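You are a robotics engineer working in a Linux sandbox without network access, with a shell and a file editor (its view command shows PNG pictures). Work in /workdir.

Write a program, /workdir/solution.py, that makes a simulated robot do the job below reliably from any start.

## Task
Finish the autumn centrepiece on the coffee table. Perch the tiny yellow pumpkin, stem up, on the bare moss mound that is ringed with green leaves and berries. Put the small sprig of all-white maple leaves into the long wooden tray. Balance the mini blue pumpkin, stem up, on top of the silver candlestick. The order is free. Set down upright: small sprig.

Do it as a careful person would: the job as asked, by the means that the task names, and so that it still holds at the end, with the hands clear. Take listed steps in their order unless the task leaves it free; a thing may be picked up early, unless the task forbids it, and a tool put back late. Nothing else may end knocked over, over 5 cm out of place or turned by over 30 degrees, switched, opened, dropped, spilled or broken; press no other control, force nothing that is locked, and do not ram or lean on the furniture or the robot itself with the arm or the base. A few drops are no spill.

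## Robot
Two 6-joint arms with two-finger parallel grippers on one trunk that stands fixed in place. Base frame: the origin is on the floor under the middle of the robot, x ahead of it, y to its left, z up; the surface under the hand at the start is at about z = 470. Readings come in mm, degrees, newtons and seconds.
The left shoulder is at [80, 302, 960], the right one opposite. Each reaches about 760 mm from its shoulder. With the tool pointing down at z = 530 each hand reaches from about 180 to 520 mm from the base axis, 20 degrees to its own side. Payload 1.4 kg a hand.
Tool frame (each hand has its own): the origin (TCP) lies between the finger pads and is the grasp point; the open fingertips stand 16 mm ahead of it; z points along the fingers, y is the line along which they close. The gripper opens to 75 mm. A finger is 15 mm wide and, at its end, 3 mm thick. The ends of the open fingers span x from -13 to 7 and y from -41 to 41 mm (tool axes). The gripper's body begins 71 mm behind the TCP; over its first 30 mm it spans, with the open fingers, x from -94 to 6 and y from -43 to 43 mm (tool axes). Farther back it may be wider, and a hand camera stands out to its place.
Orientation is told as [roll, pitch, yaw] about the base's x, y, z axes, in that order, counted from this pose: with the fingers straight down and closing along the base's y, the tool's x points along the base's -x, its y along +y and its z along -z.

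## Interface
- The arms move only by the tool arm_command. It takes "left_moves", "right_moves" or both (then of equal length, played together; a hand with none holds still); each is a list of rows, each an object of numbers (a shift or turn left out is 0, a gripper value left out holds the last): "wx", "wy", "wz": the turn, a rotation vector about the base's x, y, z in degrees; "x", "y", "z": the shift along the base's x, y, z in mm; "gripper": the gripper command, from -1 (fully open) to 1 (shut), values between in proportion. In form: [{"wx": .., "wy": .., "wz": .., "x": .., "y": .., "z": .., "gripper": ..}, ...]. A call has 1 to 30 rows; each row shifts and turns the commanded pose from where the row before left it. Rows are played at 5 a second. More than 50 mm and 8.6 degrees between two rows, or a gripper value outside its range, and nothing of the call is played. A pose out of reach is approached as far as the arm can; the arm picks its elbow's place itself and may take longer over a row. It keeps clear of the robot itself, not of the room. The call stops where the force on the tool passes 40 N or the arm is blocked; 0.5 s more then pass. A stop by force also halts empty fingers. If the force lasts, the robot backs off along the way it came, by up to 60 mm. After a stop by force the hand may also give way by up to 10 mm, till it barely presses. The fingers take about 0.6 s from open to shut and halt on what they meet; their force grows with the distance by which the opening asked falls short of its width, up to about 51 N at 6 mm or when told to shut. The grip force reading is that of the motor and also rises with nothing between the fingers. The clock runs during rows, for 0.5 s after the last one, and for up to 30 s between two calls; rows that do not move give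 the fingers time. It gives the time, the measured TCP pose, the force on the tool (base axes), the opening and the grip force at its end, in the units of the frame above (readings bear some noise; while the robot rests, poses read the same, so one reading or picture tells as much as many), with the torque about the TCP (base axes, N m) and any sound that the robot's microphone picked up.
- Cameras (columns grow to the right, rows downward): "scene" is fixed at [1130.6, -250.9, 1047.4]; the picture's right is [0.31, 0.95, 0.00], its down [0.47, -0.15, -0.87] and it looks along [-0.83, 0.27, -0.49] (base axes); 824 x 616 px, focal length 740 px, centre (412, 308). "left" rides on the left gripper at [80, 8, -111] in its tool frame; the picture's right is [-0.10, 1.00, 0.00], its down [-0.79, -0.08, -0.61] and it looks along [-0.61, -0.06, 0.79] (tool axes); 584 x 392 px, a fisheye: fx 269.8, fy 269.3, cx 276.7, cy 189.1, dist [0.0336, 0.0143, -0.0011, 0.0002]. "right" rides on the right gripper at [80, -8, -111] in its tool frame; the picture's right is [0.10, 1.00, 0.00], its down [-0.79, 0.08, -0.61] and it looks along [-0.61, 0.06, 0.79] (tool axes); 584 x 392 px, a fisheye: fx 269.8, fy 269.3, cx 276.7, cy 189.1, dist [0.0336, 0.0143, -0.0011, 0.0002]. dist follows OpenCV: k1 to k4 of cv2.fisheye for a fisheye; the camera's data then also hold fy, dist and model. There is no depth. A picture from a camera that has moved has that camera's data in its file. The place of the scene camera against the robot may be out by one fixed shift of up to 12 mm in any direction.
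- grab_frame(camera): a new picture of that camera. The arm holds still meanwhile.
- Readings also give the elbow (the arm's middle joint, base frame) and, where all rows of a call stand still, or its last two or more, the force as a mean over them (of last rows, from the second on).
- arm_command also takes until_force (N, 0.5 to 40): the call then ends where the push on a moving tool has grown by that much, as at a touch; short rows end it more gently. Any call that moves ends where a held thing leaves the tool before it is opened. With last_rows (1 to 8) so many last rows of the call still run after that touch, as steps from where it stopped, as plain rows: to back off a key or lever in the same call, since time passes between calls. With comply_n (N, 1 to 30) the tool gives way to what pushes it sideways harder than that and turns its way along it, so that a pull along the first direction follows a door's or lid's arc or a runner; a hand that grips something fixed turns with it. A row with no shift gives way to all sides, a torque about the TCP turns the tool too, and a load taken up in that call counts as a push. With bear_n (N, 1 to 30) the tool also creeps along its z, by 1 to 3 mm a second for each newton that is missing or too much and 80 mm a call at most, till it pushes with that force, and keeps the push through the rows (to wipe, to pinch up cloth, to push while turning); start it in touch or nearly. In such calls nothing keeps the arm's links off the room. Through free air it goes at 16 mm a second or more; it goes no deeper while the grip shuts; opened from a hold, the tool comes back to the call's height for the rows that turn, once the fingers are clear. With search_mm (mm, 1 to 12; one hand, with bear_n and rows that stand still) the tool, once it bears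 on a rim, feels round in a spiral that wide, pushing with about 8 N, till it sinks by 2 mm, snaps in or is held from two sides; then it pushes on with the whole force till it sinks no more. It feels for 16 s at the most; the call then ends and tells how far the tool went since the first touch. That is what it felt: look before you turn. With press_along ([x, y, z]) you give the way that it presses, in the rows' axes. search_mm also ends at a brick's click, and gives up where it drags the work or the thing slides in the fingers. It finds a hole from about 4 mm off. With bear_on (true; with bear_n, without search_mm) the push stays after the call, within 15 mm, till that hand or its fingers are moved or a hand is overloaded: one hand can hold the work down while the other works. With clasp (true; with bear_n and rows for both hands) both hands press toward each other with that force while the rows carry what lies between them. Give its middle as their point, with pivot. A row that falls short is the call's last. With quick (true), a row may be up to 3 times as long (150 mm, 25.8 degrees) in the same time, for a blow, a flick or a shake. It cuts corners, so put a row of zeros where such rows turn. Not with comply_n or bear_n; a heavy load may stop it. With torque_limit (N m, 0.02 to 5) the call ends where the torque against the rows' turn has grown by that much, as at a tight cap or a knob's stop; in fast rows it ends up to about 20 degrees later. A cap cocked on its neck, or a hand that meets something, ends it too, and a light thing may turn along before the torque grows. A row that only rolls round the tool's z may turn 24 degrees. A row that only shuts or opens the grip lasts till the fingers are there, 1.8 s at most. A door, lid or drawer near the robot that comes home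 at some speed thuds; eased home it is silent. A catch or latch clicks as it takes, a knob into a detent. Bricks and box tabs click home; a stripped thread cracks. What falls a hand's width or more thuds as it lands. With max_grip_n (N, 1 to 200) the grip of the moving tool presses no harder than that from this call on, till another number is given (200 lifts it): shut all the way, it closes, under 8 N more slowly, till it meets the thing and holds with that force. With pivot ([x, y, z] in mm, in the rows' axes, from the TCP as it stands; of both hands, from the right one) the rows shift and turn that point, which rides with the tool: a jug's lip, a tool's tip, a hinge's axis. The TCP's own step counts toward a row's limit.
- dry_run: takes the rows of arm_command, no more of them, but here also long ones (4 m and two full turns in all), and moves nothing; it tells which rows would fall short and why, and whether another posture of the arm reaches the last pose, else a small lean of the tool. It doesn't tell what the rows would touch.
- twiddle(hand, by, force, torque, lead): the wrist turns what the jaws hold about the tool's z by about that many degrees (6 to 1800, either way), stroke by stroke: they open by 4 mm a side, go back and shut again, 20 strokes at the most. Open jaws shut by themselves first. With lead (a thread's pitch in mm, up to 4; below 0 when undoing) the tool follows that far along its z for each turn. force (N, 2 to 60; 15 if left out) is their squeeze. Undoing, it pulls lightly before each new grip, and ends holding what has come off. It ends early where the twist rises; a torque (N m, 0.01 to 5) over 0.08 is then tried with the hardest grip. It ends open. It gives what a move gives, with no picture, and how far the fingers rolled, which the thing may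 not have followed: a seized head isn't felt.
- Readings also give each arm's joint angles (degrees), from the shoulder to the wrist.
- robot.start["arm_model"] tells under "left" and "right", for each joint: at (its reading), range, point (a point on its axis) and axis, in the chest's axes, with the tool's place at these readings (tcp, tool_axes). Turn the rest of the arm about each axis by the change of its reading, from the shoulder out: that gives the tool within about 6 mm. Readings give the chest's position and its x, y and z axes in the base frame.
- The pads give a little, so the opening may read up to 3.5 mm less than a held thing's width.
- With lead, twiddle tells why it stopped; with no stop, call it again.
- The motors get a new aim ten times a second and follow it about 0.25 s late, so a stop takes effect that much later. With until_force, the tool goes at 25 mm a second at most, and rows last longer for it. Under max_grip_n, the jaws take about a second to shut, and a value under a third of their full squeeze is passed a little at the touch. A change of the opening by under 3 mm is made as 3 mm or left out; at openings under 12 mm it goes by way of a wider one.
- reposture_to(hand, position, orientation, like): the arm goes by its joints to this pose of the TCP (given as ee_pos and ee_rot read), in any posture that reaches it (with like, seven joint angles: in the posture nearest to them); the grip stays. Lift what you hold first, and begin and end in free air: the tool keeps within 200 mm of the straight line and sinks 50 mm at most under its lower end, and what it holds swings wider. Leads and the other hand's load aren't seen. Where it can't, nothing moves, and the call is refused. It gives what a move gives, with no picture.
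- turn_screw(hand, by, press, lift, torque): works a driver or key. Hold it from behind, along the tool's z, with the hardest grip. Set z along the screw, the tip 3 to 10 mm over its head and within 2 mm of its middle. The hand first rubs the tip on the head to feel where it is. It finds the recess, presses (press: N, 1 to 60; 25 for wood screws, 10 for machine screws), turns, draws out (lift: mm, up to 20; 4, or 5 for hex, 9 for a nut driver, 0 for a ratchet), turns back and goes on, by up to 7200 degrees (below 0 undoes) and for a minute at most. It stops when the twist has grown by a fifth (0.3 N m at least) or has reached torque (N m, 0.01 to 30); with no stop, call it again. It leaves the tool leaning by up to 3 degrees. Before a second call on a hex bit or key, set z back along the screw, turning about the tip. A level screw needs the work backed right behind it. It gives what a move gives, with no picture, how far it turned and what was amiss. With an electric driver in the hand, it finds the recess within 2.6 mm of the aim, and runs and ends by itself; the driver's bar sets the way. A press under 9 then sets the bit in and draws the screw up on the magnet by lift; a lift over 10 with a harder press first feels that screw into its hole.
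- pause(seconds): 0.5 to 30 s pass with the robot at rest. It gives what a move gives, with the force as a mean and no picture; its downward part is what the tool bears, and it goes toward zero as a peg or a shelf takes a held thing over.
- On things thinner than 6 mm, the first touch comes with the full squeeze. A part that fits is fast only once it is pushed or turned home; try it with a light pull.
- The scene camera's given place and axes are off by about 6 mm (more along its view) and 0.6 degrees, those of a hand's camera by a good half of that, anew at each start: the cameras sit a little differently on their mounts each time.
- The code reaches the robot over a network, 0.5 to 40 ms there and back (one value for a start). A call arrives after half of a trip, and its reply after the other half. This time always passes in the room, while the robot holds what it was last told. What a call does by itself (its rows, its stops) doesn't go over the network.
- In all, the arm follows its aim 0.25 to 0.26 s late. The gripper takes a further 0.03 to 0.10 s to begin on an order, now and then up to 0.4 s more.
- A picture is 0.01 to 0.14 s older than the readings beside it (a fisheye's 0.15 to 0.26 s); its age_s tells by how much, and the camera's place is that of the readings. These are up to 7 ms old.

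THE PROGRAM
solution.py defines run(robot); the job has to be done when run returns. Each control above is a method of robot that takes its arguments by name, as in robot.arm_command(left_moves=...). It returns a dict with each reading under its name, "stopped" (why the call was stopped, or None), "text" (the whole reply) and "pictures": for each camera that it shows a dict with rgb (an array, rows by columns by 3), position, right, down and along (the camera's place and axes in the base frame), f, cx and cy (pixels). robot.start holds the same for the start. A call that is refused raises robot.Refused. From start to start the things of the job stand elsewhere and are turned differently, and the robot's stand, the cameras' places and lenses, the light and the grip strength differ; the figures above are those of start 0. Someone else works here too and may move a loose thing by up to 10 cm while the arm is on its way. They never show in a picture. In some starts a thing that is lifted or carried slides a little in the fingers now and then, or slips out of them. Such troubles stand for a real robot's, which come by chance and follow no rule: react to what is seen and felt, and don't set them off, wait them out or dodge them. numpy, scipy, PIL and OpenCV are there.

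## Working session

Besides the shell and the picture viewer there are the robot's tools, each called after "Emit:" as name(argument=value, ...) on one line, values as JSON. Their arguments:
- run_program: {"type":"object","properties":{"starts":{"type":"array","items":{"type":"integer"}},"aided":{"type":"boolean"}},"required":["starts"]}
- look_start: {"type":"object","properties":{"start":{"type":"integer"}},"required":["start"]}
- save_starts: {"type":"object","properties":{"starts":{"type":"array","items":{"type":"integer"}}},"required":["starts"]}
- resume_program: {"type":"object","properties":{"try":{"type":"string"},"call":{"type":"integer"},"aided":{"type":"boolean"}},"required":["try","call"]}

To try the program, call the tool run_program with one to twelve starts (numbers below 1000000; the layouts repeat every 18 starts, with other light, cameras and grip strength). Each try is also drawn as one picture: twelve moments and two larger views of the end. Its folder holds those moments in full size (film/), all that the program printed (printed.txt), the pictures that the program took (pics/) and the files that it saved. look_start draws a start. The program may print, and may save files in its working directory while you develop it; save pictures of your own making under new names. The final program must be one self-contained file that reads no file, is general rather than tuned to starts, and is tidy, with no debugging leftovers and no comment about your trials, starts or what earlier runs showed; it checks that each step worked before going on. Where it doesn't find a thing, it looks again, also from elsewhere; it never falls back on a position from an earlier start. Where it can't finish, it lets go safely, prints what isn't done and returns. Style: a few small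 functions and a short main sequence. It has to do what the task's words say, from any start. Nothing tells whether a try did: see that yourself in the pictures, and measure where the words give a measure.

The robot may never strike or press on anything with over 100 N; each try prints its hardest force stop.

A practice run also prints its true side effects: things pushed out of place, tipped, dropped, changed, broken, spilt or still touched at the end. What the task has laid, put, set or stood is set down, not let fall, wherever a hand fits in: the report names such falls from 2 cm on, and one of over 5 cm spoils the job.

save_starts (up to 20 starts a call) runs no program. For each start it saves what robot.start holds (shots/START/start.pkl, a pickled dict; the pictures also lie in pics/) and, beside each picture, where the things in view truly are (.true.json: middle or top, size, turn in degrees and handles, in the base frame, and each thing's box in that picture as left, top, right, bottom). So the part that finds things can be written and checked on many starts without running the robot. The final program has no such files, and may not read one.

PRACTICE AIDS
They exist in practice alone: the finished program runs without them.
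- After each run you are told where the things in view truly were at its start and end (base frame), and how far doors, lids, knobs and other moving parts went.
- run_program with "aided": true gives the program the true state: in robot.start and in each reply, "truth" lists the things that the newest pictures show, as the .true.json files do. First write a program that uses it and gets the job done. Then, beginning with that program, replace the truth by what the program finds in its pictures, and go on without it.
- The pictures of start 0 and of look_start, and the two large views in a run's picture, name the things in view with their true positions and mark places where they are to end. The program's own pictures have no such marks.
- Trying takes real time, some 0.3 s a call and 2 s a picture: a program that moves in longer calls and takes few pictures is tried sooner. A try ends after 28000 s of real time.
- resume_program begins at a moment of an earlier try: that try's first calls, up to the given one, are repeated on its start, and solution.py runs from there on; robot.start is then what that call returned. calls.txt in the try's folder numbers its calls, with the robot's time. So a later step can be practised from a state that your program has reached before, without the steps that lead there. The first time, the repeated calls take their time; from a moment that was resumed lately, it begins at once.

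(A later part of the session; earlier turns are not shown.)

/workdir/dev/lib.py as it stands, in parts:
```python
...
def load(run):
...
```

```bash
cd /workdir && cat src/g_scene.py src/h_plan.py
```

```text
# ---------------------------------------------------------------- the scene

# x, y, z, yaw and tilt of the left hand; the right one mirrors them
LOOKOUTS = [(330, 430, 750, 15, -6), (320, 200, 740, -10, -6), (360, -10, 730, -35, 12),
            (470, 130, 700, -25, 32), (430, 230, 700, 30, 25), (450, 380, 700, -35, 20)]
LOOKOUT_CHANGES = [(0, 0, 0, 0, 0), (20, -40, 0, 15, 0), (10, 40, 0, -15, 5)]
PARKING = (290, 480, 800, 20, 0)


def table_edge(views):
    """The x at which the table's colour begins."""
    ways, across = np.arange(100, 450, 5), np.arange(-300, 301, 10)
    rows = lattice(ways, across, [TABLE_HEIGHT]).reshape(len(ways), len(across), 3)
    return ways[np.argmax(colour_share(views, TABLE_COLOURS, rows) > 0.5)]


class Scene:
    """The two arms and what they know of the table."""

    def __init__(self, robot):
        self.arms = [Arm(robot, side) for side in ("left", "right")]
        self.tray, self.sprig = Tray(), Sprig()
        self.yellow = Pumpkin("yellow pumpkin", "yellow", (0.3, 1.0, -1.3), 25.4, 39, 8, 10)
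        self.blue = Pumpkin("blue pumpkin", "blue", (-1.5, 0.5, 1.0), 29.0, 45, 12, 14)
        self.candlestick = Thing("candlestick", ["pale"], None, [[(43.7, 0), (43.7, 3)], [(20.8, 140)]],
                                 [(28, 14)] + [(15, height) for height in range(24, 140, 9)])
        self.mound = Mound()
        self.loose = [self.sprig, self.yellow, self.blue, self.candlestick]
        self.jobs = [(self.sprig, None), (self.yellow, self.mound), (self.blue, self.candlestick)]
        self.fixed, self.mapped, self.edge, self.rounds = np.zeros((1, 3)), False, None, 0

    def obstacles(self, *but):
        but += tuple(arm.load for arm in self.arms)
        return cKDTree(np.vstack([self.fixed] + [carried(thing.pose, thing.cloud)
                                                 for thing in (*self.loose, self.mound) if thing not in but]))

    def go(self, arm, x, y, z, yaw, tilt):
        """Bring the hand to a lookout, or as far above it as leaves good room."""
        goal, obstacles = frame([x, y * arm.sign, z]) @ leaning(yaw * arm.sign, tilt), self.obstacles()
        while gaps(obstacles, goal, hand_balls(arm)).min() < 45:
            goal = raised(goal, 10)
        travel(arm, goal, obstacles)

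    def make_way(self, arm):
        """Park the other arm."""
        for other in self.arms:
            if other is not arm and distance(other.pose, frame(np.multiply(PARKING[:3], [1, other.sign, 1]))) > 40:
                self.go(other, *PARKING)

    def tour(self, arm):
        """Views of the table from all lookouts of one arm; each round takes them from a little elsewhere."""
        self.make_way(arm)
        views = []
        for lookout in LOOKOUTS:
            self.go(arm, *np.add(lookout, LOOKOUT_CHANGES[self.rounds % len(LOOKOUT_CHANGES)]))
            views.append(arm.look())
            if arm.load:
                views[-1].hide(carried(views[-1].hand @ arm.hold, arm.load.cloud))
        return views

    def places(self):
        """Where a loose thing could be: on the table, on the tray's floor or on its support."""
        table = lattice(np.arange(self.edge + 12, 820, 8), np.arange(-680, 680, 8), [TABLE_HEIGHT])
        floor = self.tray.floor(8)
        floor = floor[self.obstacles(*self.loose).query(floor + 22 * Z)[0] > 15]
        tops = [support.top + lattice([-8, 0, 8], [-8, 0, 8], [0]) for support in (self.mound, self.candlestick)]
        return np.vstack([table[self.tray.depth(table) < -15], floor, *tops])

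    def table_spots(self, thing):
        """Free spots on the table between its near edge and the tray."""
        table = lattice(np.arange(max(self.edge + 55, 270), 480, 10), np.arange(-200, 201, 10), [TABLE_HEIGHT])
        return roomiest(table[self.tray.depth(table) < 0], self.obstacles(thing), 45, 8)

    def tray_spots(self, thing):
        return roomiest(self.tray.floor(5), self.obstacles(thing), 42, 6)

    def held(self, thing):
        return any(arm.load is thing for arm in self.arms)

    def in_place(self, thing, support):
        """Set down there by the hand, and still seen there upright."""
        if not (thing.placed and thing.found) or thing.tipped:
            return False
        if support:
            return np.linalg.norm(thing.place - support.top) < 22
        return self.tray.depth(thing.place) > 25 and thing.place[2] < TABLE_HEIGHT + 25

    def open_jobs(self):
        """First that of a thing in a hand, last those that have often gone wrong."""
        return sorted((job for job in self.jobs if not self.in_place(*job)),
                      key=lambda job: (not self.held(job[0]), job[0].attempts // 3))

    def look_round(self):
        """Look at the table with both hands and find the things anew."""
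        views = [view for arm in self.arms[::-1] for view in self.tour(arm)]
        self.rounds += 1
        self.understand(views)

    def understand(self, views):
        if not self.mapped:
            self.calibrate(views)
            self.map_tray(views)
            self.mapped = True
        for thing, support in self.jobs:
            if not self.held(thing):
                thing.find(views, self.places())
            if support and not self.in_place(thing, support):
                support.find(views, self.tray.floor(6) if support is self.mound else self.places())

    def calibrate(self, views):
        own_views = {arm: [view for view in views if view.arm is arm] for arm in self.arms}
        for arm in self.arms:
            calibrate_mount(arm, own_views[arm])
        for view in views:
            view.settle()
        if not self.tray.search(views):
            raise Trouble("the tray was not found")
        calibrate_joints(self.arms, views, [self.tray], lambda _, view: cv2.GaussianBlur(
            1 - sum(view.colours[colour] for colour in TABLE_COLOURS), (0, 0), 3), (30, 24, 16, 10, 8))
        for arm in self.arms:
            calibrate_colours(arm, own_views[arm], self.tray)
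        for reaches in [(16, 16, 12, 10, 7), (10, 7, 5, 3)]:
            self.edge = table_edge(views)
            marks = [self.tray] + [thing for thing in self.loose[1:] if thing.find(views, self.places())]
            match = calibrate_joints(self.arms, views, marks, lambda mark, view: mark.tinted(view), reaches)
        if match < 0.6:
            raise Trouble("the hands' pictures do not agree")

    def map_tray(self, views):
        if not self.mound.find(views, self.tray.floor(6)):
            raise Trouble("the moss mound was not found")
        outward = unit((self.mound.place - self.tray.pose[:3, 3]) * [1, 1, 0])
        self.mound.pose = frame(self.mound.place, np.array([np.cross(outward, Z), outward, Z]).T)
        contents = self.tray.map(views)
        round_mound = contents - self.mound.place
        self.fixed = contents[(np.hypot(*round_mound.T[:2]) > 95) | (round_mound[:, 2] < 45)]


# ---------------------------------------------------------------- planning

STANDOFF, LIFT = 70, 55

# an arm, its grip on a thing, and the stances in which it has to hold the thing, from first to last
Way = namedtuple("Way", "cost arm grip stances")


def effort(arm, pose, obstacles, balls):
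    """How awkward it is to come to a pose and leave it; infinite if the arm can't."""
    angles = arm.angles(pose)
    if (angles < JOINT_RANGES[:, 0]).any() or (angles > JOINT_RANGES[:, 1]).any():
        return np.inf
    poses = [pose, backed(pose, STANDOFF / 2), backed(pose, STANDOFF), raised(pose, LIFT)]
    margin = min(ease(arm, pose) for pose in poses)
    room = min(gaps(obstacles, pose, balls).min() for pose in poses)
    if margin < 1 or room < -6:
        return np.inf
    return max(15 - margin, 0) ** 2 / 15 + (max(22 - room, 0) / 9) ** 3 + np.square(angles[4:] / [15, 28]).sum()


def efforts(way, thing, stances, obstacles, shut):
    """The cost of a way if it goes on to each of the stances, to take the thing or with the fingers shut on it."""
    grip, balls = thing.seated(way.grip) if shut else way.grip, balls_for(thing.opening)
    return way.cost + np.array([effort(way.arm, stance @ grip, obstacles, balls) for stance in stances])


def crowding(thing, stances, obstacles):
    """A cost for each of the stances, by how near the thing's overhang comes to anything on its way down."""
    swept = np.vstack([thing.overhang + height * Z for height in np.linspace(0, LIFT, 4)])
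    room = np.array([obstacles.query(carried(stance, swept))[0].min(initial=32) for stance in stances])
    return ((32 - room) / 9) ** 3


def extended(ways, thing, stances, obstacles, shut=True, surcharge=0):
    """Those of the ways that can go on to one of the stances, each with its handiest one added."""
    surcharge = surcharge + shut * crowding(thing, stances, obstacles)
    priced = [(way, efforts(way, thing, stances, obstacles, shut) + surcharge) for way in ways]
    return [way._replace(cost=costs.min(), stances=[*way.stances, stances[costs.argmin()]])
            for way, costs in priced if np.isfinite(costs).any()]


def roomiest(spots, obstacles, room, count):
    """Up to count of the spots that have the room round them, the freest first and well apart."""
    low = obstacles.data[obstacles.data[:, 2] < TABLE_HEIGHT + 80]
    free = cKDTree(low[:, :2]).query(spots[:, :2])[0]
    chosen = []
    for spot, gap in sorted(zip(spots, free), key=lambda entry: -entry[1]):
        if gap > room and len(chosen) < count and all(np.linalg.norm(spot - other) > 45 for other in chosen):
            chosen.append(spot)
    return chosen


def plan(scene, thing, goals):
    """The best way to take the thing, unless it is held, and to bring it to one of the goals.

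    Where no arm reaches both well, the way ends on a spot of the table from which another one leads on.
    """
    obstacles = scene.obstacles(thing)
    holds = [Way(drawback + 5 * thing.tried.count((arm, grip.tolist())), arm, grip, [])
             for arm in scene.arms for grip, drawback in thing.grips()]
    takes = ([Way(0, arm, np.linalg.inv(arm.hold), []) for arm in scene.arms if arm.load is thing]
             or extended(holds, thing, thing.stances(), obstacles, shut=False))
    ways = extended(takes, thing, goals, obstacles)
    if not any(way.cost < 40 for way in ways):
        deliveries = extended(holds, thing, goals, obstacles)
        for spot in scene.table_spots(thing) if takes and deliveries else []:
            stops = stances_at([spot], thing.attitude())
            onward = np.min([efforts(way, thing, stops, obstacles, shut=False) for way in deliveries], axis=0)
            ways += extended(takes, thing, stops, obstacles, surcharge=20 + (min(onward) if thing.round else onward))
    if not ways:
        raise Trouble(f"no arm can bring the {thing.name} to its place")
    return min(ways, key=lambda way: way.cost)
```

```bash
cd /workdir && cat src/i_job.py
```

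```text
# ---------------------------------------------------------------- the job

ROUNDS = 10


def look_at_load(arm):
    """See how a pumpkin sits in the hand now; gives the view with the load left out."""
    thing, view = arm.load, arm.look()
    thing.pose = view.hand @ arm.hold
    if isinstance(thing, Pumpkin):
        thing.track([view], reach=(0, 4, 16), spread=(0.02, 2, 3))
    arm.hold = np.linalg.inv(view.hand) @ thing.pose
    view.hide(carried(thing.pose, thing.cloud))
    return view


def pick_up(scene, thing, way):
    arm, grip, thing.pose = way.arm, way.grip, way.stances[0]
    thing.tried.append((arm, grip.tolist()))
    scene.make_way(arm)
    travel(arm, backed(thing.pose @ grip, STANDOFF), scene.obstacles())
    arm.grip(thing.opening)
    views = []
    for gap in (STANDOFF * 0.7, STANDOFF * 0.3, 0):
        views.append(arm.look())
        thing.track(views)
        arm.move(backed(thing.pose @ grip, gap), step=8)
    thing.track(views + [arm.look()])
    arm.edge_to(thing.pose @ grip)
    grip = thing.seated(np.linalg.inv(thing.pose) @ arm.pose)
    arm.grip(0, thing.force)
    if not 0.55 * thing.width < arm.opening < thing.width + 8:
        raise Trouble(f"the fingers missed the {thing.name}")
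    arm.load, arm.hold = thing, np.linalg.inv(grip)
    thing.lifted, thing.placed = True, False
    arm.follow(line(arm.pose, raised(arm.pose, 25), step=8), tolerance=40)
    look_at_load(arm)


def set_down(scene, arm, stance, support=None):
    thing = arm.load

    def target(height):
        foot = support.top if support else stance[:3, 3]
        return frame(foot + height * Z, stance[:3, :3]) @ np.linalg.inv(arm.hold)

    scene.make_way(arm)
    travel(arm, target(LIFT), scene.obstacles())
    views = []
    for height in (40, 25, 11):
        views.append(look_at_load(arm))
        if support and support.in_sight(views[-1]):
            support.track(views)
        arm.move(target(height), step=5)
    look_at_load(arm)
    arm.touch_down(target(0))
    thing.pose, thing.placed, arm.load = upright(arm.pose @ arm.hold), True, None
    arm.grip(arm.opening + thing.release)
    arm.move(backed(arm.pose, STANDOFF), step=7)
    arm.grip(thing.opening)


def put_aside(scene, thing):
    """Set a held thing down on any free spot of the table."""
    way = plan(scene, thing, stances_at(scene.table_spots(thing), thing.attitude()))
    set_down(scene, way.arm, way.stances[-1])


def bring(scene, thing, support):
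    """Take the thing onto its support, or without one into the tray. If it lies tipped over, stand it up first."""
    thing.attempts += 1
    if scene.held(thing) and thing.attempts % 3 == 0:
        put_aside(scene, thing)
        raise Trouble(f"the {thing.name} has to be taken anew")
    for _ in range(4):
        for needed in (thing, support or thing):
            if not needed.found:
                raise Trouble(f"the {needed.name} was not found")
        if thing.tipped:
            goals = stances_at(scene.table_spots(thing), thing.attitude(righting=True))
        else:
            goals = support.perches() if support else stances_at(scene.tray_spots(thing))
        if not scene.held(thing):
            pick_up(scene, thing, plan(scene, thing, goals))
        way = plan(scene, thing, goals)
        arrives = not thing.tipped and any(way.stances[-1] is goal for goal in goals)
        set_down(scene, way.arm, way.stances[-1], support if arrives else None)
        if thing.tipped:
            raise Trouble(f"the {thing.name} had fallen over and has to be looked at again")
        thing.track([way.arm.look()])
        if scene.in_place(thing, support):
            return
    raise Trouble(f"the {thing.name} does not stay in its place")


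def back_off(arm):
    """Open an empty hand and lift the hand clear of everything."""
    if not arm.load and arm.opening < 15:
        arm.grip(15)
    arm.follow(way_up(arm, arm.pose, TABLE_HEIGHT + 260))


def attempt(step, *arguments):
    """Tells whether the step worked."""
    try:
        step(*arguments)
    except Trouble as trouble:
        print(f"Trouble: {trouble}.")
        return False
    return True


def run(robot):
    scene = Scene(robot)
    for _ in range(ROUNDS):
        if attempt(scene.look_round):
            if not scene.open_jobs():
                break
            for thing, support in scene.open_jobs():
                if not attempt(bring, scene, thing, support):
                    break
        for arm in scene.arms:
            attempt(back_off, arm)
    for arm in scene.arms:
        if arm.load:
            attempt(put_aside, scene, arm.load)
        attempt(scene.go, arm, *PARKING)
    for thing, support in scene.open_jobs():
        print(f"Not done: the {thing.name} is not {f'on the {support.name}' if support else 'in the tray'}.")
```

Emit:
run_program(starts=[3609,3610,3611,3612,3613,3614,3615,3616,3617], aided=true)

```text
start 3609: the program ran to its end; ended at 342 s after 187 calls; force stops 0; side effects: none; picture: runs/035_start3609/film.png
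truly, at the start (base frame, mm): tiny yellow pumpkin middle [383.0, 289.0, 494.0], turned 144.0 degrees; moss mound with leaves and berries middle [679.0, 218.0, 538.0], turned -90.0 degrees; white leaf pick middle [416.0, 172.0, 530.0], turned 92.0 degrees; centre tray top [681.0, -66.0, 478.0], turned -90.0 degrees; mini pumpkin middle [408.0, 32.0, 500.0], turned 140.0 degrees; candlestick middle [388.0, -247.0, 540.0], turned -126.0 degrees; large acorn middle [600.0, 188.0, 491.0], turned 53.0 degrees; pine cone middle [612.0, 134.0, 502.0], turned -90.0 degrees; pine cone middle [611.0, 247.0, 502.0], turned 160.0 degrees
truly, at the end (base frame, mm): tiny yellow pumpkin middle [676.0, 213.0, 568.0], turned 92.0 degrees; moss mound with leaves and berries middle [679.0, 218.0, 538.0], turned -90.0 degrees; white leaf pick middle [673.0, -315.0, 538.0], turned 1.0 degrees; centre tray top [681.0, -66.0, 478.0], turned -90.0 degrees; mini pumpkin middle [392.0, -248.0, 640.0], turned 109.0 degrees; candlestick middle [388.0, -247.0, 540.0], turned -126.0 degrees
Trouble: the white sprig is not where it should be.

start 3610: the program ran to its end; ended at 361 s after 193 calls; force stops 0; side effects: none; picture: runs/035_start3610/film.png
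truly, at the start (base frame, mm): tiny yellow pumpkin middle [359.0, 284.0, 494.0], turned -87.0 degrees; moss mound with leaves and berries middle [612.0, 219.0, 538.0], turned -90.0 degrees; white leaf pick middle [335.0, 149.0, 530.0], turned 75.0 degrees; centre tray top [614.0, -65.0, 478.0], turned -90.0 degrees; mini pumpkin middle [345.0, -105.0, 500.0], turned 67.0 degrees; candlestick middle [351.0, -283.0, 540.0], turned 34.0 degrees; large acorn middle [533.0, 189.0, 491.0], turned 53.0 degrees; pine cone middle [544.0, 248.0, 502.0], turned 160.0 degrees; pine cone middle [545.0, 135.0, 502.0], turned -90.0 degrees; pine cone middle [534.0, -109.0, 497.0], turned -40.0 degrees; pine cone middle [535.0, -36.0, 499.0], turned -90.0 degrees; pearl pumpkin middle [602.0, -75.0, 548.0], turned -90.0 degrees; small mint pumpkin middle [612.0, -198.0, 567.0], turned -90.0 degrees; pine cone middle [545.0, -150.0, 502.0], turned 10.0 degrees; pine cone middle [548.0, 5.0, 502.0], turned -40.0 degrees; pine cone middle [548.0, -250.0, 502.0], turned 60.0 degrees
truly, at the end (base frame, mm): tiny yellow pumpkin middle [619.0, 212.0, 568.0], turned -122.0 degrees; moss mound with leaves and berries middle [612.0, 219.0, 538.0], turned -90.0 degrees; white leaf pick middle [625.0, -310.0, 538.0], turned -2.0 degrees; centre tray top [614.0, -65.0, 478.0], turned -90.0 degrees; mini pumpkin middle [353.0, -287.0, 640.0], turned 44.0 degrees; candlestick middle [351.0, -283.0, 540.0], turned 34.0 degrees; pine cone middle [553.0, -370.0, 502.0], turned 110.0 degrees; large acorn middle [537.0, -312.0, 491.0], turned 127.0 degrees
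Trouble: the white sprig is not where it should be.

start 3611: the program ran to its end; ended at 254 s after 155 calls; force stops 0; side effects: none; picture: runs/035_start3611/film.png
truly, at the start (base frame, mm): tiny yellow pumpkin middle [256.0, 435.0, 494.0], turned -25.0 degrees; moss mound with leaves and berries middle [529.0, 433.0, 538.0], turned -90.0 degrees; white leaf pick middle [296.0, 324.0, 530.0], turned -16.0 degrees; mini pumpkin middle [301.0, 167.0, 500.0], turned 175.0 degrees; candlestick middle [298.0, -43.0, 540.0], turned 127.0 degrees; pine cone middle [462.0, 349.0, 502.0], turned -90.0 degrees; large acorn middle [450.0, 403.0, 491.0], turned 53.0 degrees; small mint pumpkin middle [529.0, 16.0, 567.0], turned -90.0 degrees; pine cone middle [461.0, 462.0, 502.0], turned 160.0 degrees; pine cone middle [465.0, 219.0, 502.0], turned -40.0 degrees; pine cone middle [452.0, 178.0, 499.0], turned -90.0 degrees; pine cone middle [462.0, 64.0, 502.0], turned 10.0 degrees; pine cone middle [465.0, -36.0, 502.0], turned 60.0 degrees; pine cone middle [451.0, 105.0, 497.0], turned -40.0 degrees; large acorn middle [454.0, -98.0, 491.0], turned 127.0 degrees; pearl pumpkin middle [519.0, 139.0, 548.0], turned -90.0 degrees
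truly, at the end (base frame, mm): tiny yellow pumpkin middle [532.0, 426.0, 568.0], turned -126.0 degrees; moss mound with leaves and berries middle [529.0, 433.0, 538.0], turned -90.0 degrees; white leaf pick middle [511.0, 283.0, 538.0], turned -6.0 degrees; centre tray top [531.0, 149.0, 478.0], turned -90.0 degrees; mini pumpkin middle [298.0, -45.0, 640.0], turned 146.0 degrees; candlestick middle [298.0, -43.0, 540.0], turned 127.0 degrees; pine cone middle [461.0, 462.0, 502.0], turned 160.0 degrees; large acorn middle [450.0, 403.0, 491.0], turned 53.0 degrees; pine cone middle [462.0, 349.0, 502.0], turned -90.0 degrees; pine cone middle [465.0, 219.0, 502.0], turned -40.0 degrees; pine cone middle [606.0, 466.0, 502.0], turned 50.0 degrees

start 3612: the program ran to its end; ended at 265 s after 156 calls; force stops 0; side effects: none; picture: runs/035_start3612/film.png
truly, at the start (base frame, mm): tiny yellow pumpkin middle [391.0, 307.0, 494.0], turned -62.0 degrees; moss mound with leaves and berries middle [546.0, 219.0, 538.0], turned -90.0 degrees; white leaf pick middle [344.0, 37.0, 530.0], turned -156.0 degrees; mini pumpkin middle [337.0, -103.0, 500.0], turned -70.0 degrees; candlestick middle [327.0, -321.0, 540.0], turned 98.0 degrees; small mint pumpkin middle [546.0, -198.0, 567.0], turned -90.0 degrees; pine cone middle [479.0, 135.0, 502.0], turned -90.0 degrees; large acorn middle [467.0, 189.0, 491.0], turned 53.0 degrees; pine cone middle [478.0, 248.0, 502.0], turned 160.0 degrees; pearl pumpkin middle [536.0, -76.0, 548.0], turned -90.0 degrees; pine cone middle [482.0, 5.0, 502.0], turned -40.0 degrees; pine cone middle [479.0, -151.0, 502.0], turned 10.0 degrees; pine cone middle [468.0, -109.0, 497.0], turned -40.0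 degrees; pine cone middle [469.0, -36.0, 499.0], turned -90.0 degrees; pine cone middle [482.0, -250.0, 502.0], turned 60.0 degrees; low moss mound with white leaves middle [556.0, -196.0, 541.0], turned -90.0 degrees
truly, at the end (base frame, mm): tiny yellow pumpkin middle [553.0, 210.0, 568.0], turned -94.0 degrees; moss mound with leaves and berries middle [546.0, 219.0, 538.0], turned -90.0 degrees; white leaf pick middle [538.0, -314.0, 538.0], turned 123.0 degrees; centre tray top [548.0, -65.0, 478.0], turned -90.0 degrees; mini pumpkin middle [327.0, -321.0, 640.0], turned -130.0 degrees; candlestick middle [327.0, -321.0, 540.0], turned 98.0 degrees; pine cone middle [487.0, -370.0, 502.0], turned 110.0 degrees; large acorn middle [471.0, -312.0, 491.0], turned 127.0 degrees; pine cone middle [478.0, 248.0, 502.0], turned 160.0 degrees; pine cone middle [482.0, -250.0, 502.0], turned 60.0 degrees

start 3613: the program ran to its end; ended at 339 s after 190 calls; force stops 0; side effects: none; picture: runs/035_start3613/film.png
truly, at the start (base frame, mm): tiny yellow pumpkin middle [383.0, 394.0, 494.0], turned 58.0 degrees; moss mound with leaves and berries middle [616.0, 269.0, 538.0], turned -90.0 degrees; white leaf pick middle [367.0, 41.0, 530.0], turned 53.0 degrees; mini pumpkin middle [333.0, -90.0, 500.0], turned 41.0 degrees; candlestick middle [410.0, -220.0, 540.0], turned 139.0 degrees; small mint pumpkin middle [616.0, -148.0, 567.0], turned -90.0 degrees; pine cone middle [538.0, -59.0, 497.0], turned -40.0 degrees; pine cone middle [549.0, -100.0, 502.0], turned 10.0 degrees; pearl pumpkin middle [606.0, -25.0, 548.0], turned -90.0 degrees; pine cone middle [539.0, 14.0, 499.0], turned -90.0 degrees; pine cone middle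 [552.0, -200.0, 502.0], turned 60.0 degrees; pine cone middle [552.0, 55.0, 502.0], turned -40.0 degrees; low moss mound with white leaves middle [626.0, -146.0, 541.0], turned -90.0 degrees; large acorn middle [541.0, -262.0, 491.0], turned 127.0 degrees; centrepiece tray middle [618.0, -15.0, 492.0], turned -90.0 degrees; large acorn middle [537.0, 239.0, 491.0], turned 53.0 degrees
truly, at the end (base frame, mm): tiny yellow pumpkin middle [626.0, 260.0, 568.0], turned 17.0 degrees; moss mound with leaves and berries middle [616.0, 268.0, 538.0], turned -90.0 degrees; white leaf pick middle [617.0, -268.0, 538.0], turned 12.0 degrees; mini pumpkin middle [409.0, -218.0, 640.0], turned 11.0 degrees; candlestick middle [410.0, -220.0, 540.0], turned 138.0 degrees; pine cone middle [557.0, -320.0, 502.0], turned 110.0 degrees; pine cone middle [548.0, 298.0, 502.0], turned 160.0 degrees
Trouble: the white sprig is not where it should be.

start 3614: the program ran to its end; ended at 270 s after 155 calls; force stops 0; side effects: none; picture: runs/035_start3614/film.png
truly, at the start (base frame, mm): tiny yellow pumpkin middle [268.0, 26.0, 494.0], turned -43.0 degrees; moss mound with leaves and berries middle [579.0, 20.0, 538.0], turned -90.0 degrees; white leaf pick middle [326.0, -161.0, 530.0], turned 42.0 degrees; centre tray top [581.0, -264.0, 478.0], turned -90.0 degrees; mini pumpkin middle [299.0, -287.0, 500.0], turned -119.0 degrees; candlestick middle [345.0, -427.0, 540.0], turned -38.0 degrees; small mint pumpkin middle [579.0, -397.0, 567.0], turned -90.0 degrees; pine cone middle [501.0, -308.0, 497.0], turned -40.0 degrees; pine cone middle [512.0, -349.0, 502.0], turned 10.0 degrees; pearl pumpkin middle [569.0, -274.0, 548.0],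 turned -90.0 degrees; pine cone middle [502.0, -235.0, 499.0], turned -90.0 degrees; pine cone middle [515.0, -194.0, 502.0], turned -40.0 degrees; large acorn middle [500.0, -10.0, 491.0], turned 53.0 degrees; pine cone middle [511.0, 49.0, 502.0], turned 160.0 degrees; pine cone middle [515.0, -449.0, 502.0], turned 60.0 degrees; pine cone middle [512.0, -64.0, 502.0], turned -90.0 degrees
truly, at the end (base frame, mm): tiny yellow pumpkin middle [587.0, 11.0, 568.0], turned 14.0 degrees; moss mound with leaves and berries middle [579.0, 20.0, 538.0], turned -90.0 degrees; white leaf pick middle [560.0, -522.0, 538.0], turned 11.0 degrees; centre tray top [581.0, -264.0, 478.0], turned -90.0 degrees; mini pumpkin middle [340.0, -427.0, 640.0], turned -143.0 degrees; candlestick middle [345.0, -427.0, 540.0], turned -38.0 degrees; large acorn middle [504.0, -511.0, 491.0], turned 127.0 degrees; pine cone middle [515.0, -449.0, 502.0], turned 60.0 degrees; small mint pumpkin middle [579.0, -397.0, 567.0], turned -90.0 degrees; pine cone middle [520.0, -569.0, 502.0], turned 110.0 degrees; pine cone middle [512.0, -349.0, 502.0], turned 10.0 degrees; pine cone middle [501.0, -308.0, 497.0], turned -40.0 degrees; low moss mound with white leaves middle [589.0, -395.0, 541.0], turned -90.0 degrees; pearl pumpkin middle [569.0, -274.0, 548.0], turned -90.0 degrees; pine cone middle [502.0, -235.0, 499.0], turned -90.0 degrees

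start 3615: the program ran to its end; ended at 319 s after 183 calls; force stops 0; side effects: none; picture: runs/035_start3615/film.png
truly, at the start (base frame, mm): tiny yellow pumpkin middle [333.0, 207.0, 494.0], turned -160.0 degrees; moss mound with leaves and berries middle [629.0, 295.0, 538.0], turned -90.0 degrees; white leaf pick middle [438.0, 255.0, 530.0], turned -80.0 degrees; mini pumpkin middle [453.0, -110.0, 500.0], turned -169.0 degrees; candlestick middle [412.0, -214.0, 540.0], turned 94.0 degrees; pine cone middle [562.0, 211.0, 502.0], turned -90.0 degrees; large acorn middle [550.0, 265.0, 491.0], turned 53.0 degrees; small mint pumpkin middle [629.0, -122.0, 567.0], turned -90.0 degrees; pine cone middle [561.0, 324.0, 502.0], turned 160.0 degrees; pine cone middle [565.0, -174.0, 502.0], turned 60.0 degrees; pine cone middle [562.0, -75.0, 502.0], turned 10.0 degrees; pine cone middle [551.0, -33.0, 497.0], turned -40.0 degrees; large acorn middle [554.0, -236.0, 491.0], turned 127.0 degrees; pine cone middle [565.0, 81.0, 502.0], turned -40.0 degrees; pearl pumpkin middle [619.0, 0.0, 548.0], turned -90.0 degrees; pine cone middle [570.0, -294.0, 502.0], turned 110.0 degrees
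truly, at the end (base frame, mm): tiny yellow pumpkin middle [637.0, 287.0, 568.0], turned -120.0 degrees; moss mound with leaves and berries middle [630.0, 295.0, 538.0], turned -90.0 degrees; white leaf pick middle [632.0, 141.0, 538.0], turned -9.0 degrees; mini pumpkin middle [413.0, -215.0, 640.0], turned -178.0 degrees; candlestick middle [412.0, -214.0, 540.0], turned 94.0 degrees; pine cone middle [561.0, 324.0, 502.0], turned 160.0 degrees
Trouble: the white sprig is not where it should be.

start 3616: the program ran to its end; ended at 270 s after 160 calls; force stops 0; side effects: none; picture: runs/035_start3616/film.png
truly, at the start (base frame, mm): tiny yellow pumpkin middle [245.0, 372.0, 494.0], turned 65.0 degrees; moss mound with leaves and berries middle [529.0, 414.0, 538.0], turned -90.0 degrees; white leaf pick middle [344.0, 351.0, 530.0], turned 78.0 degrees; mini pumpkin middle [353.0, 173.0, 500.0], turned 36.0 degrees; candlestick middle [237.0, 25.0, 540.0], turned -50.0 degrees; large acorn middle [450.0, 384.0, 491.0], turned 53.0 degrees; pine cone middle [461.0, 443.0, 502.0], turned 160.0 degrees; pine cone middle [462.0, 330.0, 502.0], turned -90.0 degrees; small mint pumpkin middle [529.0, -3.0, 567.0], turned -90.0 degrees; pine cone middle [462.0, 45.0, 502.0], turned 10.0 degrees; pine cone middle [451.0, 86.0, 497.0], turned -40.0 degrees; pine cone middle [465.0, -55.0, 502.0], turned 60.0 degrees; pearl pumpkin middle [519.0, 120.0, 548.0], turned -90.0 degrees; pine cone middle [452.0, 159.0, 499.0], turned -90.0 degrees; pine cone middle [465.0, 200.0, 502.0], turned -40.0 degrees; large acorn middle [454.0, -117.0, 491.0], turned 127.0 degrees
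truly, at the end (base frame, mm): tiny yellow pumpkin middle [532.0, 409.0, 568.0], turned -17.0 degrees; moss mound with leaves and berries middle [530.0, 414.0, 538.0], turned -90.0 degrees; white leaf pick middle [520.0, 270.0, 538.0], turned -8.0 degrees; centre tray top [531.0, 130.0, 478.0], turned -90.0 degrees; mini pumpkin middle [234.0, 27.0, 640.0], turned -30.0 degrees; candlestick middle [237.0, 25.0, 540.0], turned -50.0 degrees; pine cone middle [461.0, 443.0, 502.0], turned 160.0 degrees; large acorn middle [450.0, 384.0, 491.0], turned 53.0 degrees; pine cone middle [462.0, 330.0, 502.0], turned -90.0 degrees; pine cone middle [606.0, 447.0, 502.0], turned 50.0 degrees; pine cone middle [465.0, 200.0, 502.0], turned -40.0 degrees

start 3617: the program ran to its end; ended at 697 s after 367 calls; force stops 0; side effects: mini blue tipped; mini blue on the floor; mini blue was dropped, not set down; picture: runs/035_start3617/film.png
truly, at the start (base frame, mm): tiny yellow pumpkin middle [296.0, 446.0, 494.0], turned 163.0 degrees; moss mound with leaves and berries middle [579.0, 396.0, 538.0], turned -90.0 degrees; white leaf pick middle [329.0, 314.0, 530.0], turned 7.0 degrees; mini pumpkin middle [277.0, 132.0, 500.0], turned 174.0 degrees; candlestick middle [297.0, 16.0, 540.0], turned 121.0 degrees; large acorn middle [500.0, 366.0, 491.0], turned 53.0 degrees; pine cone middle [511.0, 425.0, 502.0], turned 160.0 degrees; pine cone middle [512.0, 312.0, 502.0], turned -90.0 degrees; pine cone middle [501.0, 68.0, 497.0], turned -40.0 degrees; pine cone middle [512.0, 27.0, 502.0], turned 10.0 degrees; pine cone middle [515.0, 182.0, 502.0], turned -40.0 degrees; small mint pumpkin middle [579.0, -21.0, 567.0], turned -90.0 degrees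; pine cone middle [502.0, 141.0, 499.0], turned -90.0 degrees; pine cone middle [515.0, -73.0, 502.0], turned 60.0 degrees; pearl pumpkin middle [569.0, 102.0, 548.0], turned -90.0 degrees; pine cone middle [656.0, 429.0, 502.0], turned 50.0 degrees
truly, at the end (base frame, mm): tiny yellow pumpkin middle [585.0, 389.0, 568.0], turned 98.0 degrees; moss mound with leaves and berries middle [579.0, 396.0, 538.0], turned -90.0 degrees; white leaf pick middle [560.0, 244.0, 538.0], turned 4.0 degrees; centre tray top [581.0, 112.0, 478.0], turned -90.0 degrees; mini pumpkin middle [170.0, 707.0, 34.0], turned -90.0 degrees; candlestick middle [297.0, 16.0, 540.0], turned 121.0 degrees; pine cone middle [511.0, 425.0, 502.0], turned 160.0 degrees; large acorn middle [500.0, 366.0, 491.0], turned 53.0 degrees; pine cone middle [512.0, 312.0, 502.0], turned -90.0 degrees
Trouble: the blue pumpkin slipped out of the fingers.
Trouble: the blue pumpkin was not found.
Trouble: the blue pumpkin was not found.
Trouble: the blue pumpkin was not found.
Trouble: the blue pumpkin was not found.
Trouble: the blue pumpkin was not found.
Trouble: the blue pumpkin was not found.
Trouble: the blue pumpkin was not found.
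Trouble: the blue pumpkin was not found.
Trouble: the blue pumpkin was not found.
Not done: the blue pumpkin is not on the candlestick.
```

View /workdir/runs/035_start3617/film.png

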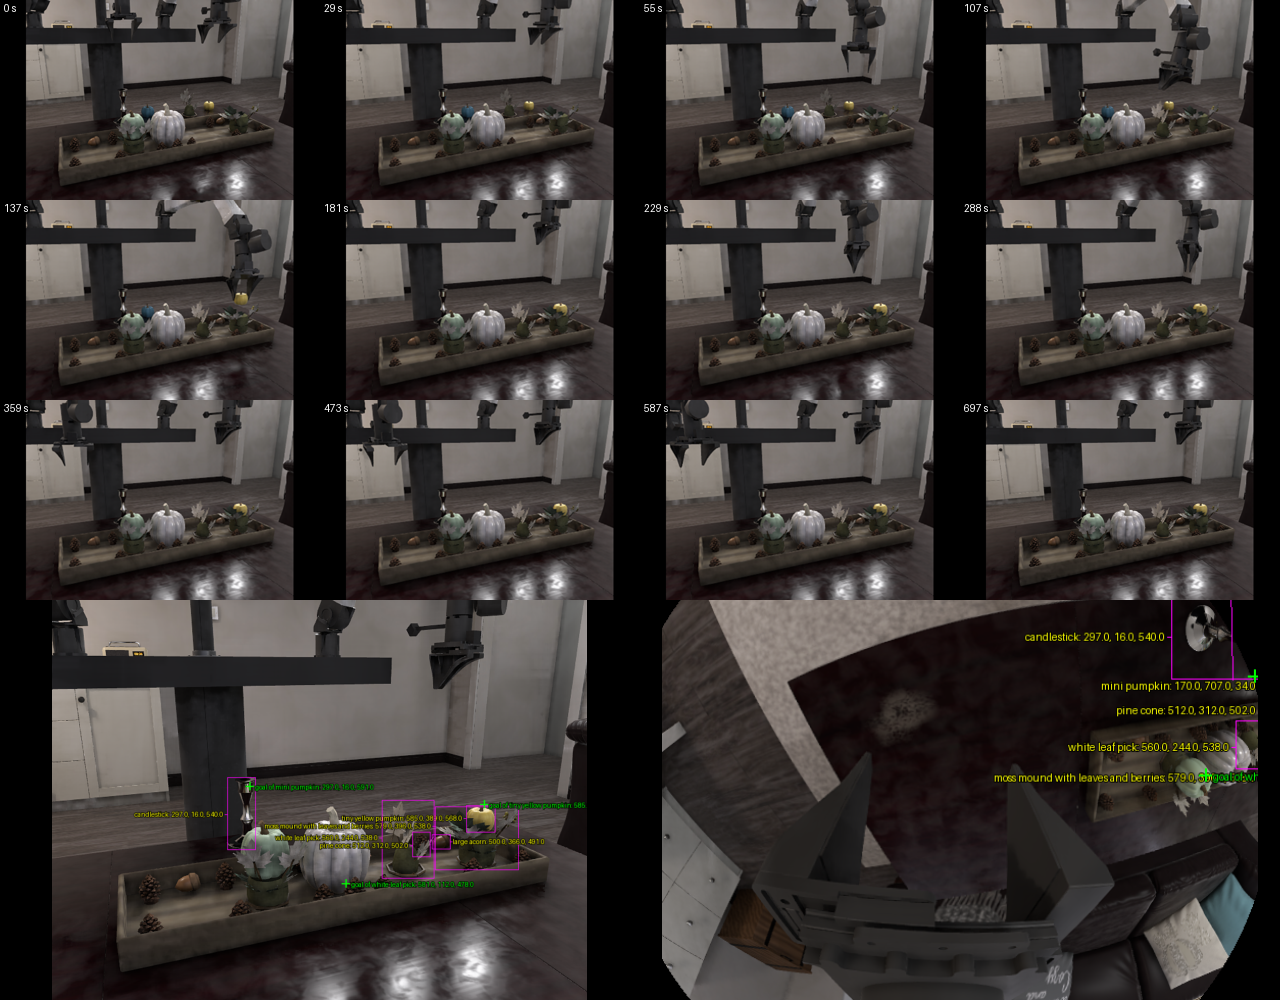

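```bash
cd /workdir/dev && cat show.py t_fr.py t_calls.py; cat tap.py; ls ../runs/035_start3617; grep -n "" ../runs/035_start3617/calls.txt | sed -n 100,150p | cut -c1-200
```

```text
from lib import *
# show.py RUN [first call] [last call] : tracked views with model outlines
run=sys.argv[1];lo=int(sys.argv[2]) if len(sys.argv)>2 else 0;hi=int(sys.argv[3]) if len(sys.argv)>3 else 9999
L=pickle.load(open(f'/workdir/runs/{run}/log.pkl','rb'));P=pickle.load(open(f'/workdir/runs/{run}/poses.pkl','rb'))
sc=Scene(Fake(L[0][2]));TH={t.name:t for t in(*sc.loose,sc.mound)};ims={}
for k,name,pose,hand,cam,free in P:
    if not lo<=k<=hi: continue
    c=L[k][1]['camera'];p=L[k][2]['pictures'][c];v=View.__new__(View);v.lens=p;v.camera=cam
    im=ims.setdefault(k,bright(p['rgb'],.6));fr=np.unpackbits(free)[:392*584].reshape(392,584)
    cv2.drawContours(im,cv2.findContours(fr,cv2.RETR_LIST,cv2.CHAIN_APPROX_NONE)[0],-1,(0,0,255),1)
    th=TH[name]
    for b in th.bodies: dots(im,v.project(silhouette(carried(pose,b),cam[:3,3])[0]),(255,0,0),.8)
    if th is sc.sprig: dots(im,v.project(carried(pose,th.LEAVES.reshape(-1,3))),(0,255,0),1.5);dots(im,v.project(carried(pose,[th.PINCH])),(255,0,255),2)
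    cv2.putText(im,str(k),(5,20),0,.6,(255,255,0))
grid(list(ims.values()),3,'/workdir/pics/m.png')
from lib import *
run=sys.argv[1];L=pickle.load(open(f'/workdir/runs/{run}/log.pkl','rb'));ims=[]
for k in range(int(sys.argv[2]),int(sys.argv[3])+1):
    if L[k][0]=='grab_frame':
        im=bright(list(L[k][2]['pictures'].values())[0]['rgb'],.6);cv2.putText(im,str(k),(5,20),0,.6,(255,255,0));ims.append(im)
if len(sys.argv)>4: ims=[ims[int(i)] for i in sys.argv[4].split(',')]
grid(ims,3,'/workdir/pics/m.png')
from lib import *
run=sys.argv[1];L=pickle.load(open(f'/workdir/runs/{run}/log.pkl','rb'))
for k in range(int(sys.argv[2]),int(sys.argv[3])+1):
    n,kw,r=L[k]
    if n=='arm_command':
        side=[k for k in kw if 'moves' in k][0][:-6];rows=kw[side+'_moves']
        print(k,side,len(rows),np.array([sum(q.get(c,0) for q in rows) for c in ('x','y','z','wx','wy','wz')]),'->',r[side+'_ee_pos'],r[side+'_ee_rot'],r[side+'_width'],r[side+'_ft_force'],r['stopped'] or '')
    else: print(k,n,kw,[(t['name'][:10],t['centre'],t['tilt']) for t in r.get('truth',[]) if t['name'] in ('white leaf pick',)])


import pickle as _pickle, time as _time, traceback as _tb
np.set_printoptions(precision=1, suppress=True, linewidth=200)
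LOG = []
TRUTH = {}
_NM = {'blue pumpkin': 'mini pumpkin', 'yellow pumpkin': 'tiny yellow pumpkin', 'candlestick': 'candlestick', 'moss mound': 'moss mound with leaves and berries', 'white sprig': 'white leaf pick'}
def note(*a):
    print(len(LOG) - 1, *a, file=open('notes.txt', 'a'))
class Tap:
    def __init__(s, robot):
        s.robot, s.start, s.Refused = robot, robot.start, robot.Refused
        LOG.append(('start', {}, robot.start))
    def __getattr__(s, name):
        def call(**kw):
            r = getattr(s.robot, name)(**kw)
            LOG.append((name, kw, r))
            if name == 'grab_frame':
                TRUTH.clear(); TRUTH.update({t['name']: t for t in r.get('truth', [])})
            if r.get('stopped'): note('STOPPED', r['stopped'])
            if name == 'arm_command' and ('sound' in r['text'] or 'hear' in r['text']): note('SOUND', [l for l in r['text'].split('\n') if 'sound' in l or 'hear' in l])
            return r
        return call
def _true(th):
    t = TRUTH.get(_NM[th.name])
    if not t: return None
    p = np.array([*t['centre'][:2], t['foot_top_z'][0]])
    if th.name == 'moss mound': p += [6, -8, 1]
    if th.name == 'white sprig': p += carried(turn(t['yaw'] * Z), [6, -0.5, 1])
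    return p, t['tilt'], t['yaw']
POSES = []
_track = Thing.track
def _tr(self, views, *a, **k):
    b = self.place.copy(); self.match = 0; view = views[-1]
    try: return _track(self, views, *a, **k)
    finally:
        t = _true(self)
        POSES.append((len(LOG) - 1, self.name, self.pose.copy(), view.hand.copy(), view.camera.copy(), np.packbits(view.free)))
        note('  track', self.name, self.place, 'moved', self.place - b, 'm %.2f' % self.match, *(('err', self.place - t[0], 'tilt', t[1]) if t else ()), 'w', view.arm.opening)
Thing.track = _tr
_follow = Arm.follow
def _fo(self, poses, **k):
    try: return _follow(self, poses, **k)
    finally:
        if distance(self.pose, poses[-1]) > 5: note('   off by', round(distance(self.pose, poses[-1]), 1), k, len(poses))
Arm.follow = _fo
_measure = Thing.measure
def _me(self, *a):
    self.match = _measure(self, *a); return self.match
Thing.measure = _me
_plan = plan
def plan(scene, thing, goals):
    t0 = _time.process_time(); way = _plan(scene, thing, goals)
    k = [i for i, (g, _) in enumerate(thing.grips()) if np.allclose(g, way.grip)]
    note('   planned', thing.name, way.arm.side, k, 'cost %.0f' % way.cost, 'direct' if any(way.stances[-1] is g for g in goals) else 'RELAY', 'TIPPED' if thing.tipped else '', '%.1fs' % (_time.process_time() - t0)); return way
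def _wrap(owner, name, after=None):
    g = globals() if owner is None else None
    f = g[name] if g else getattr(owner, name)
    def w(*a, **k):
        note('>', name, *[x.name for x in a if hasattr(x, 'name')], *[x.side for x in a if hasattr(x, 'side')])
        b = a[0].pose if owner is Arm else None
        try: return f(*a, **k)
        except Trouble as e:
            note('TROUBLE', name, e); raise
        finally:
            if after: after(a, b)
    if g: g[name] = w
    else: setattr(owner, name, w)
_wrap(None, 'pick_up'); _wrap(None, 'set_down'); _wrap(None, 'back_off')
_wrap(Arm, 'touch_down', lambda a, b: note('  sank', change_between(b, a[0].pose), 'foot', (a[0].pose @ a[0].hold)[:3, 3], a[0].reading[a[0].side + '_ft_force'], a[0].angles(b)))
_wrap(Scene, 'understand', lambda a, b: [note('  ', t.name, t.found, t.place, '%.2f' % getattr(t, 'match', 0), *(('TIPPED', bearing(t.pose[:3, 2])) if getattr(t, 'tipped', 0) else ())) for t in (*a[0].loose, a[0].mound)] + [note('  tray', a[0].tray.pose[:3, 3], [x.joint_errors for x in a[0].arms])])
_run = run
def run(robot):
    try:
        _run(Tap(robot))
    except Exception:
        note(_tb.format_exc()[-600:].replace('\n', ' | ')); print(_tb.format_exc().split('\n')[-2])
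    finally:
        _pickle.dump(LOG, open('log.pkl', 'wb')); _pickle.dump(POSES, open('poses.pkl', 'wb'))
calls.txt
film
film.png
log.pkl
notes.txt
pics
poses.pkl
printed.txt
solution.py
100:100 169.1 s arm_command
101:101 169.1 s grab_frame
102:102 171.5 s arm_command
103:103 173.8 s arm_command
104:104 174.8 s arm_command
105:105 181.3 s arm_command
106:106 183.9 s arm_command
107:107 183.9 s grab_frame
108:108 188.2 s arm_command
109:109 188.2 s grab_frame
110:110 191.4 s arm_command
111:111 191.4 s grab_frame
112:112 194.7 s arm_command
113:113 194.7 s grab_frame
114:114 198.1 s arm_command
115:115 198.2 s grab_frame
116:116 203.2 s arm_command
117:117 203.2 s grab_frame
118:118 206.6 s arm_command
119:119 209.2 s arm_command
120:120 209.2 s grab_frame
121:121 213.7 s arm_command
122:122 213.7 s grab_frame
123:123 216.9 s arm_command
124:124 216.9 s grab_frame
125:125 220.1 s arm_command
126:126 220.2 s grab_frame
127:127 223.6 s arm_command
128:128 223.6 s grab_frame
129:129 228.7 s arm_command
130:130 228.7 s grab_frame
131:131 231.8 s arm_command
132:132 233.2 s arm_command
133:133 234.1 s arm_command
134:134 237.5 s arm_command
135:135 239.8 s arm_command
136:136 239.8 s grab_frame
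137:137 244.3 s arm_command
138:138 244.3 s grab_frame
139:139 247.5 s arm_command
140:140 247.6 s grab_frame
141:141 251.0 s arm_command
142:142 251.0 s grab_frame
143:143 254.2 s arm_command
144:144 254.3 s grab_frame
145:145 259.3 s arm_command
146:146 259.3 s grab_frame
147:147 263.1 s arm_command
148:148 265.5 s arm_command
149:149 265.5 s grab_frame
150:150 269.9 s arm_command
```

```bash
cd /workdir/dev && awk '$1>=80 && $1<=106' ../runs/035_start3617/notes.txt | cut -c1-220; python t_calls.py 035_start3617 86 104 | cut -c1-260; python - <<'E'
import pickle
L=pickle.load(open('/workdir/runs/035_start3617/log.pkl','rb'))
for k in range(98,105):
    if L[k][0]=='arm_command': print(k,[l[:260] for l in L[k][2]['text'].split('\n') if 'stop' in l.lower() or 'sound' in l.lower() or 'grasp' in l])
E
python t_fr.py 035_start3617 88 102
```

```text
85   sank [  3.6  -0.1 -10.3   0.1  -0.1  -0.1] foot [581.3 387.8 539.5] [6.3, 1.4, -1.2] [ 11.6  85.9  43.6  19.8 -10.7  31.3]
89   track yellow pumpkin [581.3 389.8 540.6] moved [0.  2.  1.1] m 1.00 err [-3.7  0.8 -3.4] tilt 0 w 64.3
89    planned blue pumpkin left [2] cost 1 direct  0.7s
89 > pick_up blue pumpkin
92   track blue pumpkin [273.3 130.5 471.7] moved [0.8 0.1 2.3] m 0.95 err [-3.7 -1.5  1.7] tilt 0 w 72.5
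94   track blue pumpkin [272.7 130.6 472.1] moved [-0.6  0.   0.4] m 0.90 err [-4.3 -1.4  2.1] tilt 0 w 72.5
96   track blue pumpkin [272.6 131.1 471.8] moved [-0.1  0.6 -0.3] m 0.85 err [-4.4 -0.9  1.8] tilt 0 w 72.5
98   track blue pumpkin [273.  130.8 470.9] moved [ 0.4 -0.3 -0.9] m 0.93 err [-4.  -1.2  0.9] tilt 0 w 72.5
101   track blue pumpkin [272.5 127.6 477.3] moved [ -1.   -0.8 -19.4] m 0.74 err [-3.5 -3.4  5.3] tilt 9 w 54.2
101    planned blue pumpkin left [] cost 0 direct  0.0s
101 > set_down candlestick left
102 STOPPED stopped in row 6 (left hand): the held thing left the tool; the commanded pose is now the measured one
102 SOUND ['heard: thud']
102    off by 152.4 {} 18
102 TROUBLE set_down the blue pumpkin slipped out of the fingers
102 > back_off left
103    off by 5.5 {} 7
103 > back_off right
86 left 2 [0 0 0 0 0 0] -> [580.0, 393.9, 573.2] [-0.9, -22.8, -18.0] 58.3 [1.3, 0.3, 0.5] 
87 left 12 [-14.6  11.7  77.6  -0.   -1.5  -0.3] -> [557.1, 402.3, 640.7] [-0.8, -22.7, -18.1] 58.3 [5.6, 0.4, -3.1] 
88 left 2 [0 0 0 0 0 0] -> [556.3, 402.1, 640.5] [-0.8, -22.7, -18.1] 64.3 [4.1, 0.0, -2.5] 
89 grab_frame {'camera': 'left'} [('white leaf', [560.0, 244.0, 538.0], 0)]
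90 left 30 [-301.1 -262.7  -82.7    5.5    7.6  -38.1] -> [263.2, 139.3, 566.3] [-0.9, -14.6, -56.3] 64.3 [0.1, -0.8, 2.4] 
91 left 2 [0 0 0 0 0 0] -> [264.6, 138.4, 566.3] [-0.8, -14.7, -56.4] 72.5 [0.6, -0.2, 0.4] 
92 grab_frame {'camera': 'left'} [('white leaf', [560.0, 244.0, 538.0], 0)]
93 left 4 [ -2.2  -2.  -20.7   0.2   0.7   0. ] -> [261.8, 139.1, 546.5] [-1.1, -13.9, -56.4] 72.5 [0.4, 1.5, 3.4] 
94 grab_frame {'camera': 'left'} [('white leaf', [560.0, 244.0, 538.0], 0)]
95 left 5 [  3.3  -7.8 -27.8  -0.3  -0.1   0.1] -> [267.8, 131.5, 517.9] [-1.1, -14.1, -56.5] 72.5 [0.7, 1.2, 3.6] 
96 grab_frame {'camera': 'left'} [('white leaf', [560.0, 244.0, 538.0], 0)]
97 left 4 [  1.8  -5.1 -20.7  -0.2  -0.2   0.2] -> [266.5, 127.2, 498.5] [-1.2, -14.5, -56.2] 72.5 [0.7, 0.8, 3.1] 
98 grab_frame {'camera': 'left'} [('white leaf', [560.0, 244.0, 538.0], 0)]
99 left 2 [0 0 0 0 0 0] -> [267.7, 126.3, 498.6] [-1.3, -14.8, -55.9] 57.1 [-0.2, 0.0, 2.8] 
100 left 5 [ 5.6 -4.6 31.6 -0.6 -0.8  0. ] -> [266.2, 125.1, 524.2] [-1.2, -15.0, -56.1] 54.2 [0.7, 0.9, -2.8] 
101 grab_frame {'camera': 'left'} [('white leaf', [560.0, 244.0, 538.0], 0)]
102 left 19 [  13.9 -112.9  182.2    1.1    1.6    9.9] -> [264.5, 127.4, 615.6] [-1.2, -14.9, -56.1] 37.7 [-0.3, 0.6, 0.6] stopped in row 6 (left hand): the held thing left the tool; the commanded pose is now the measured one
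103 left 8 [ -2.4   1.9 114.2   0.2   0.2   0. ] -> [261.3, 131.4, 727.4] [-1.4, -14.1, -56.1] 0.0 [3.3, 1.4, 0.1] 
104 right 2 [0. 0. 0. 0. 0. 0.] -> [290.7, -481.4, 804.1] [0.1, 0.1, -20.6] 74.9 [0.1, 0.8, -0.6] 
99 ['left_grasp_force: 14.5', 'right_grasp_force: 0.0']
100 ['left_grasp_force: 14.5', 'right_grasp_force: 0.1']
102 ['left_grasp_force: 0.1', 'right_grasp_force: 0.0', 'stopped in row 6 (left hand): the held thing left the tool; the commanded pose is now the measured one']
103 ['left_grasp_force: 39.2', 'right_grasp_force: 0.0']
104 ['left_grasp_force: 38.6', 'right_grasp_force: 0.1']
```

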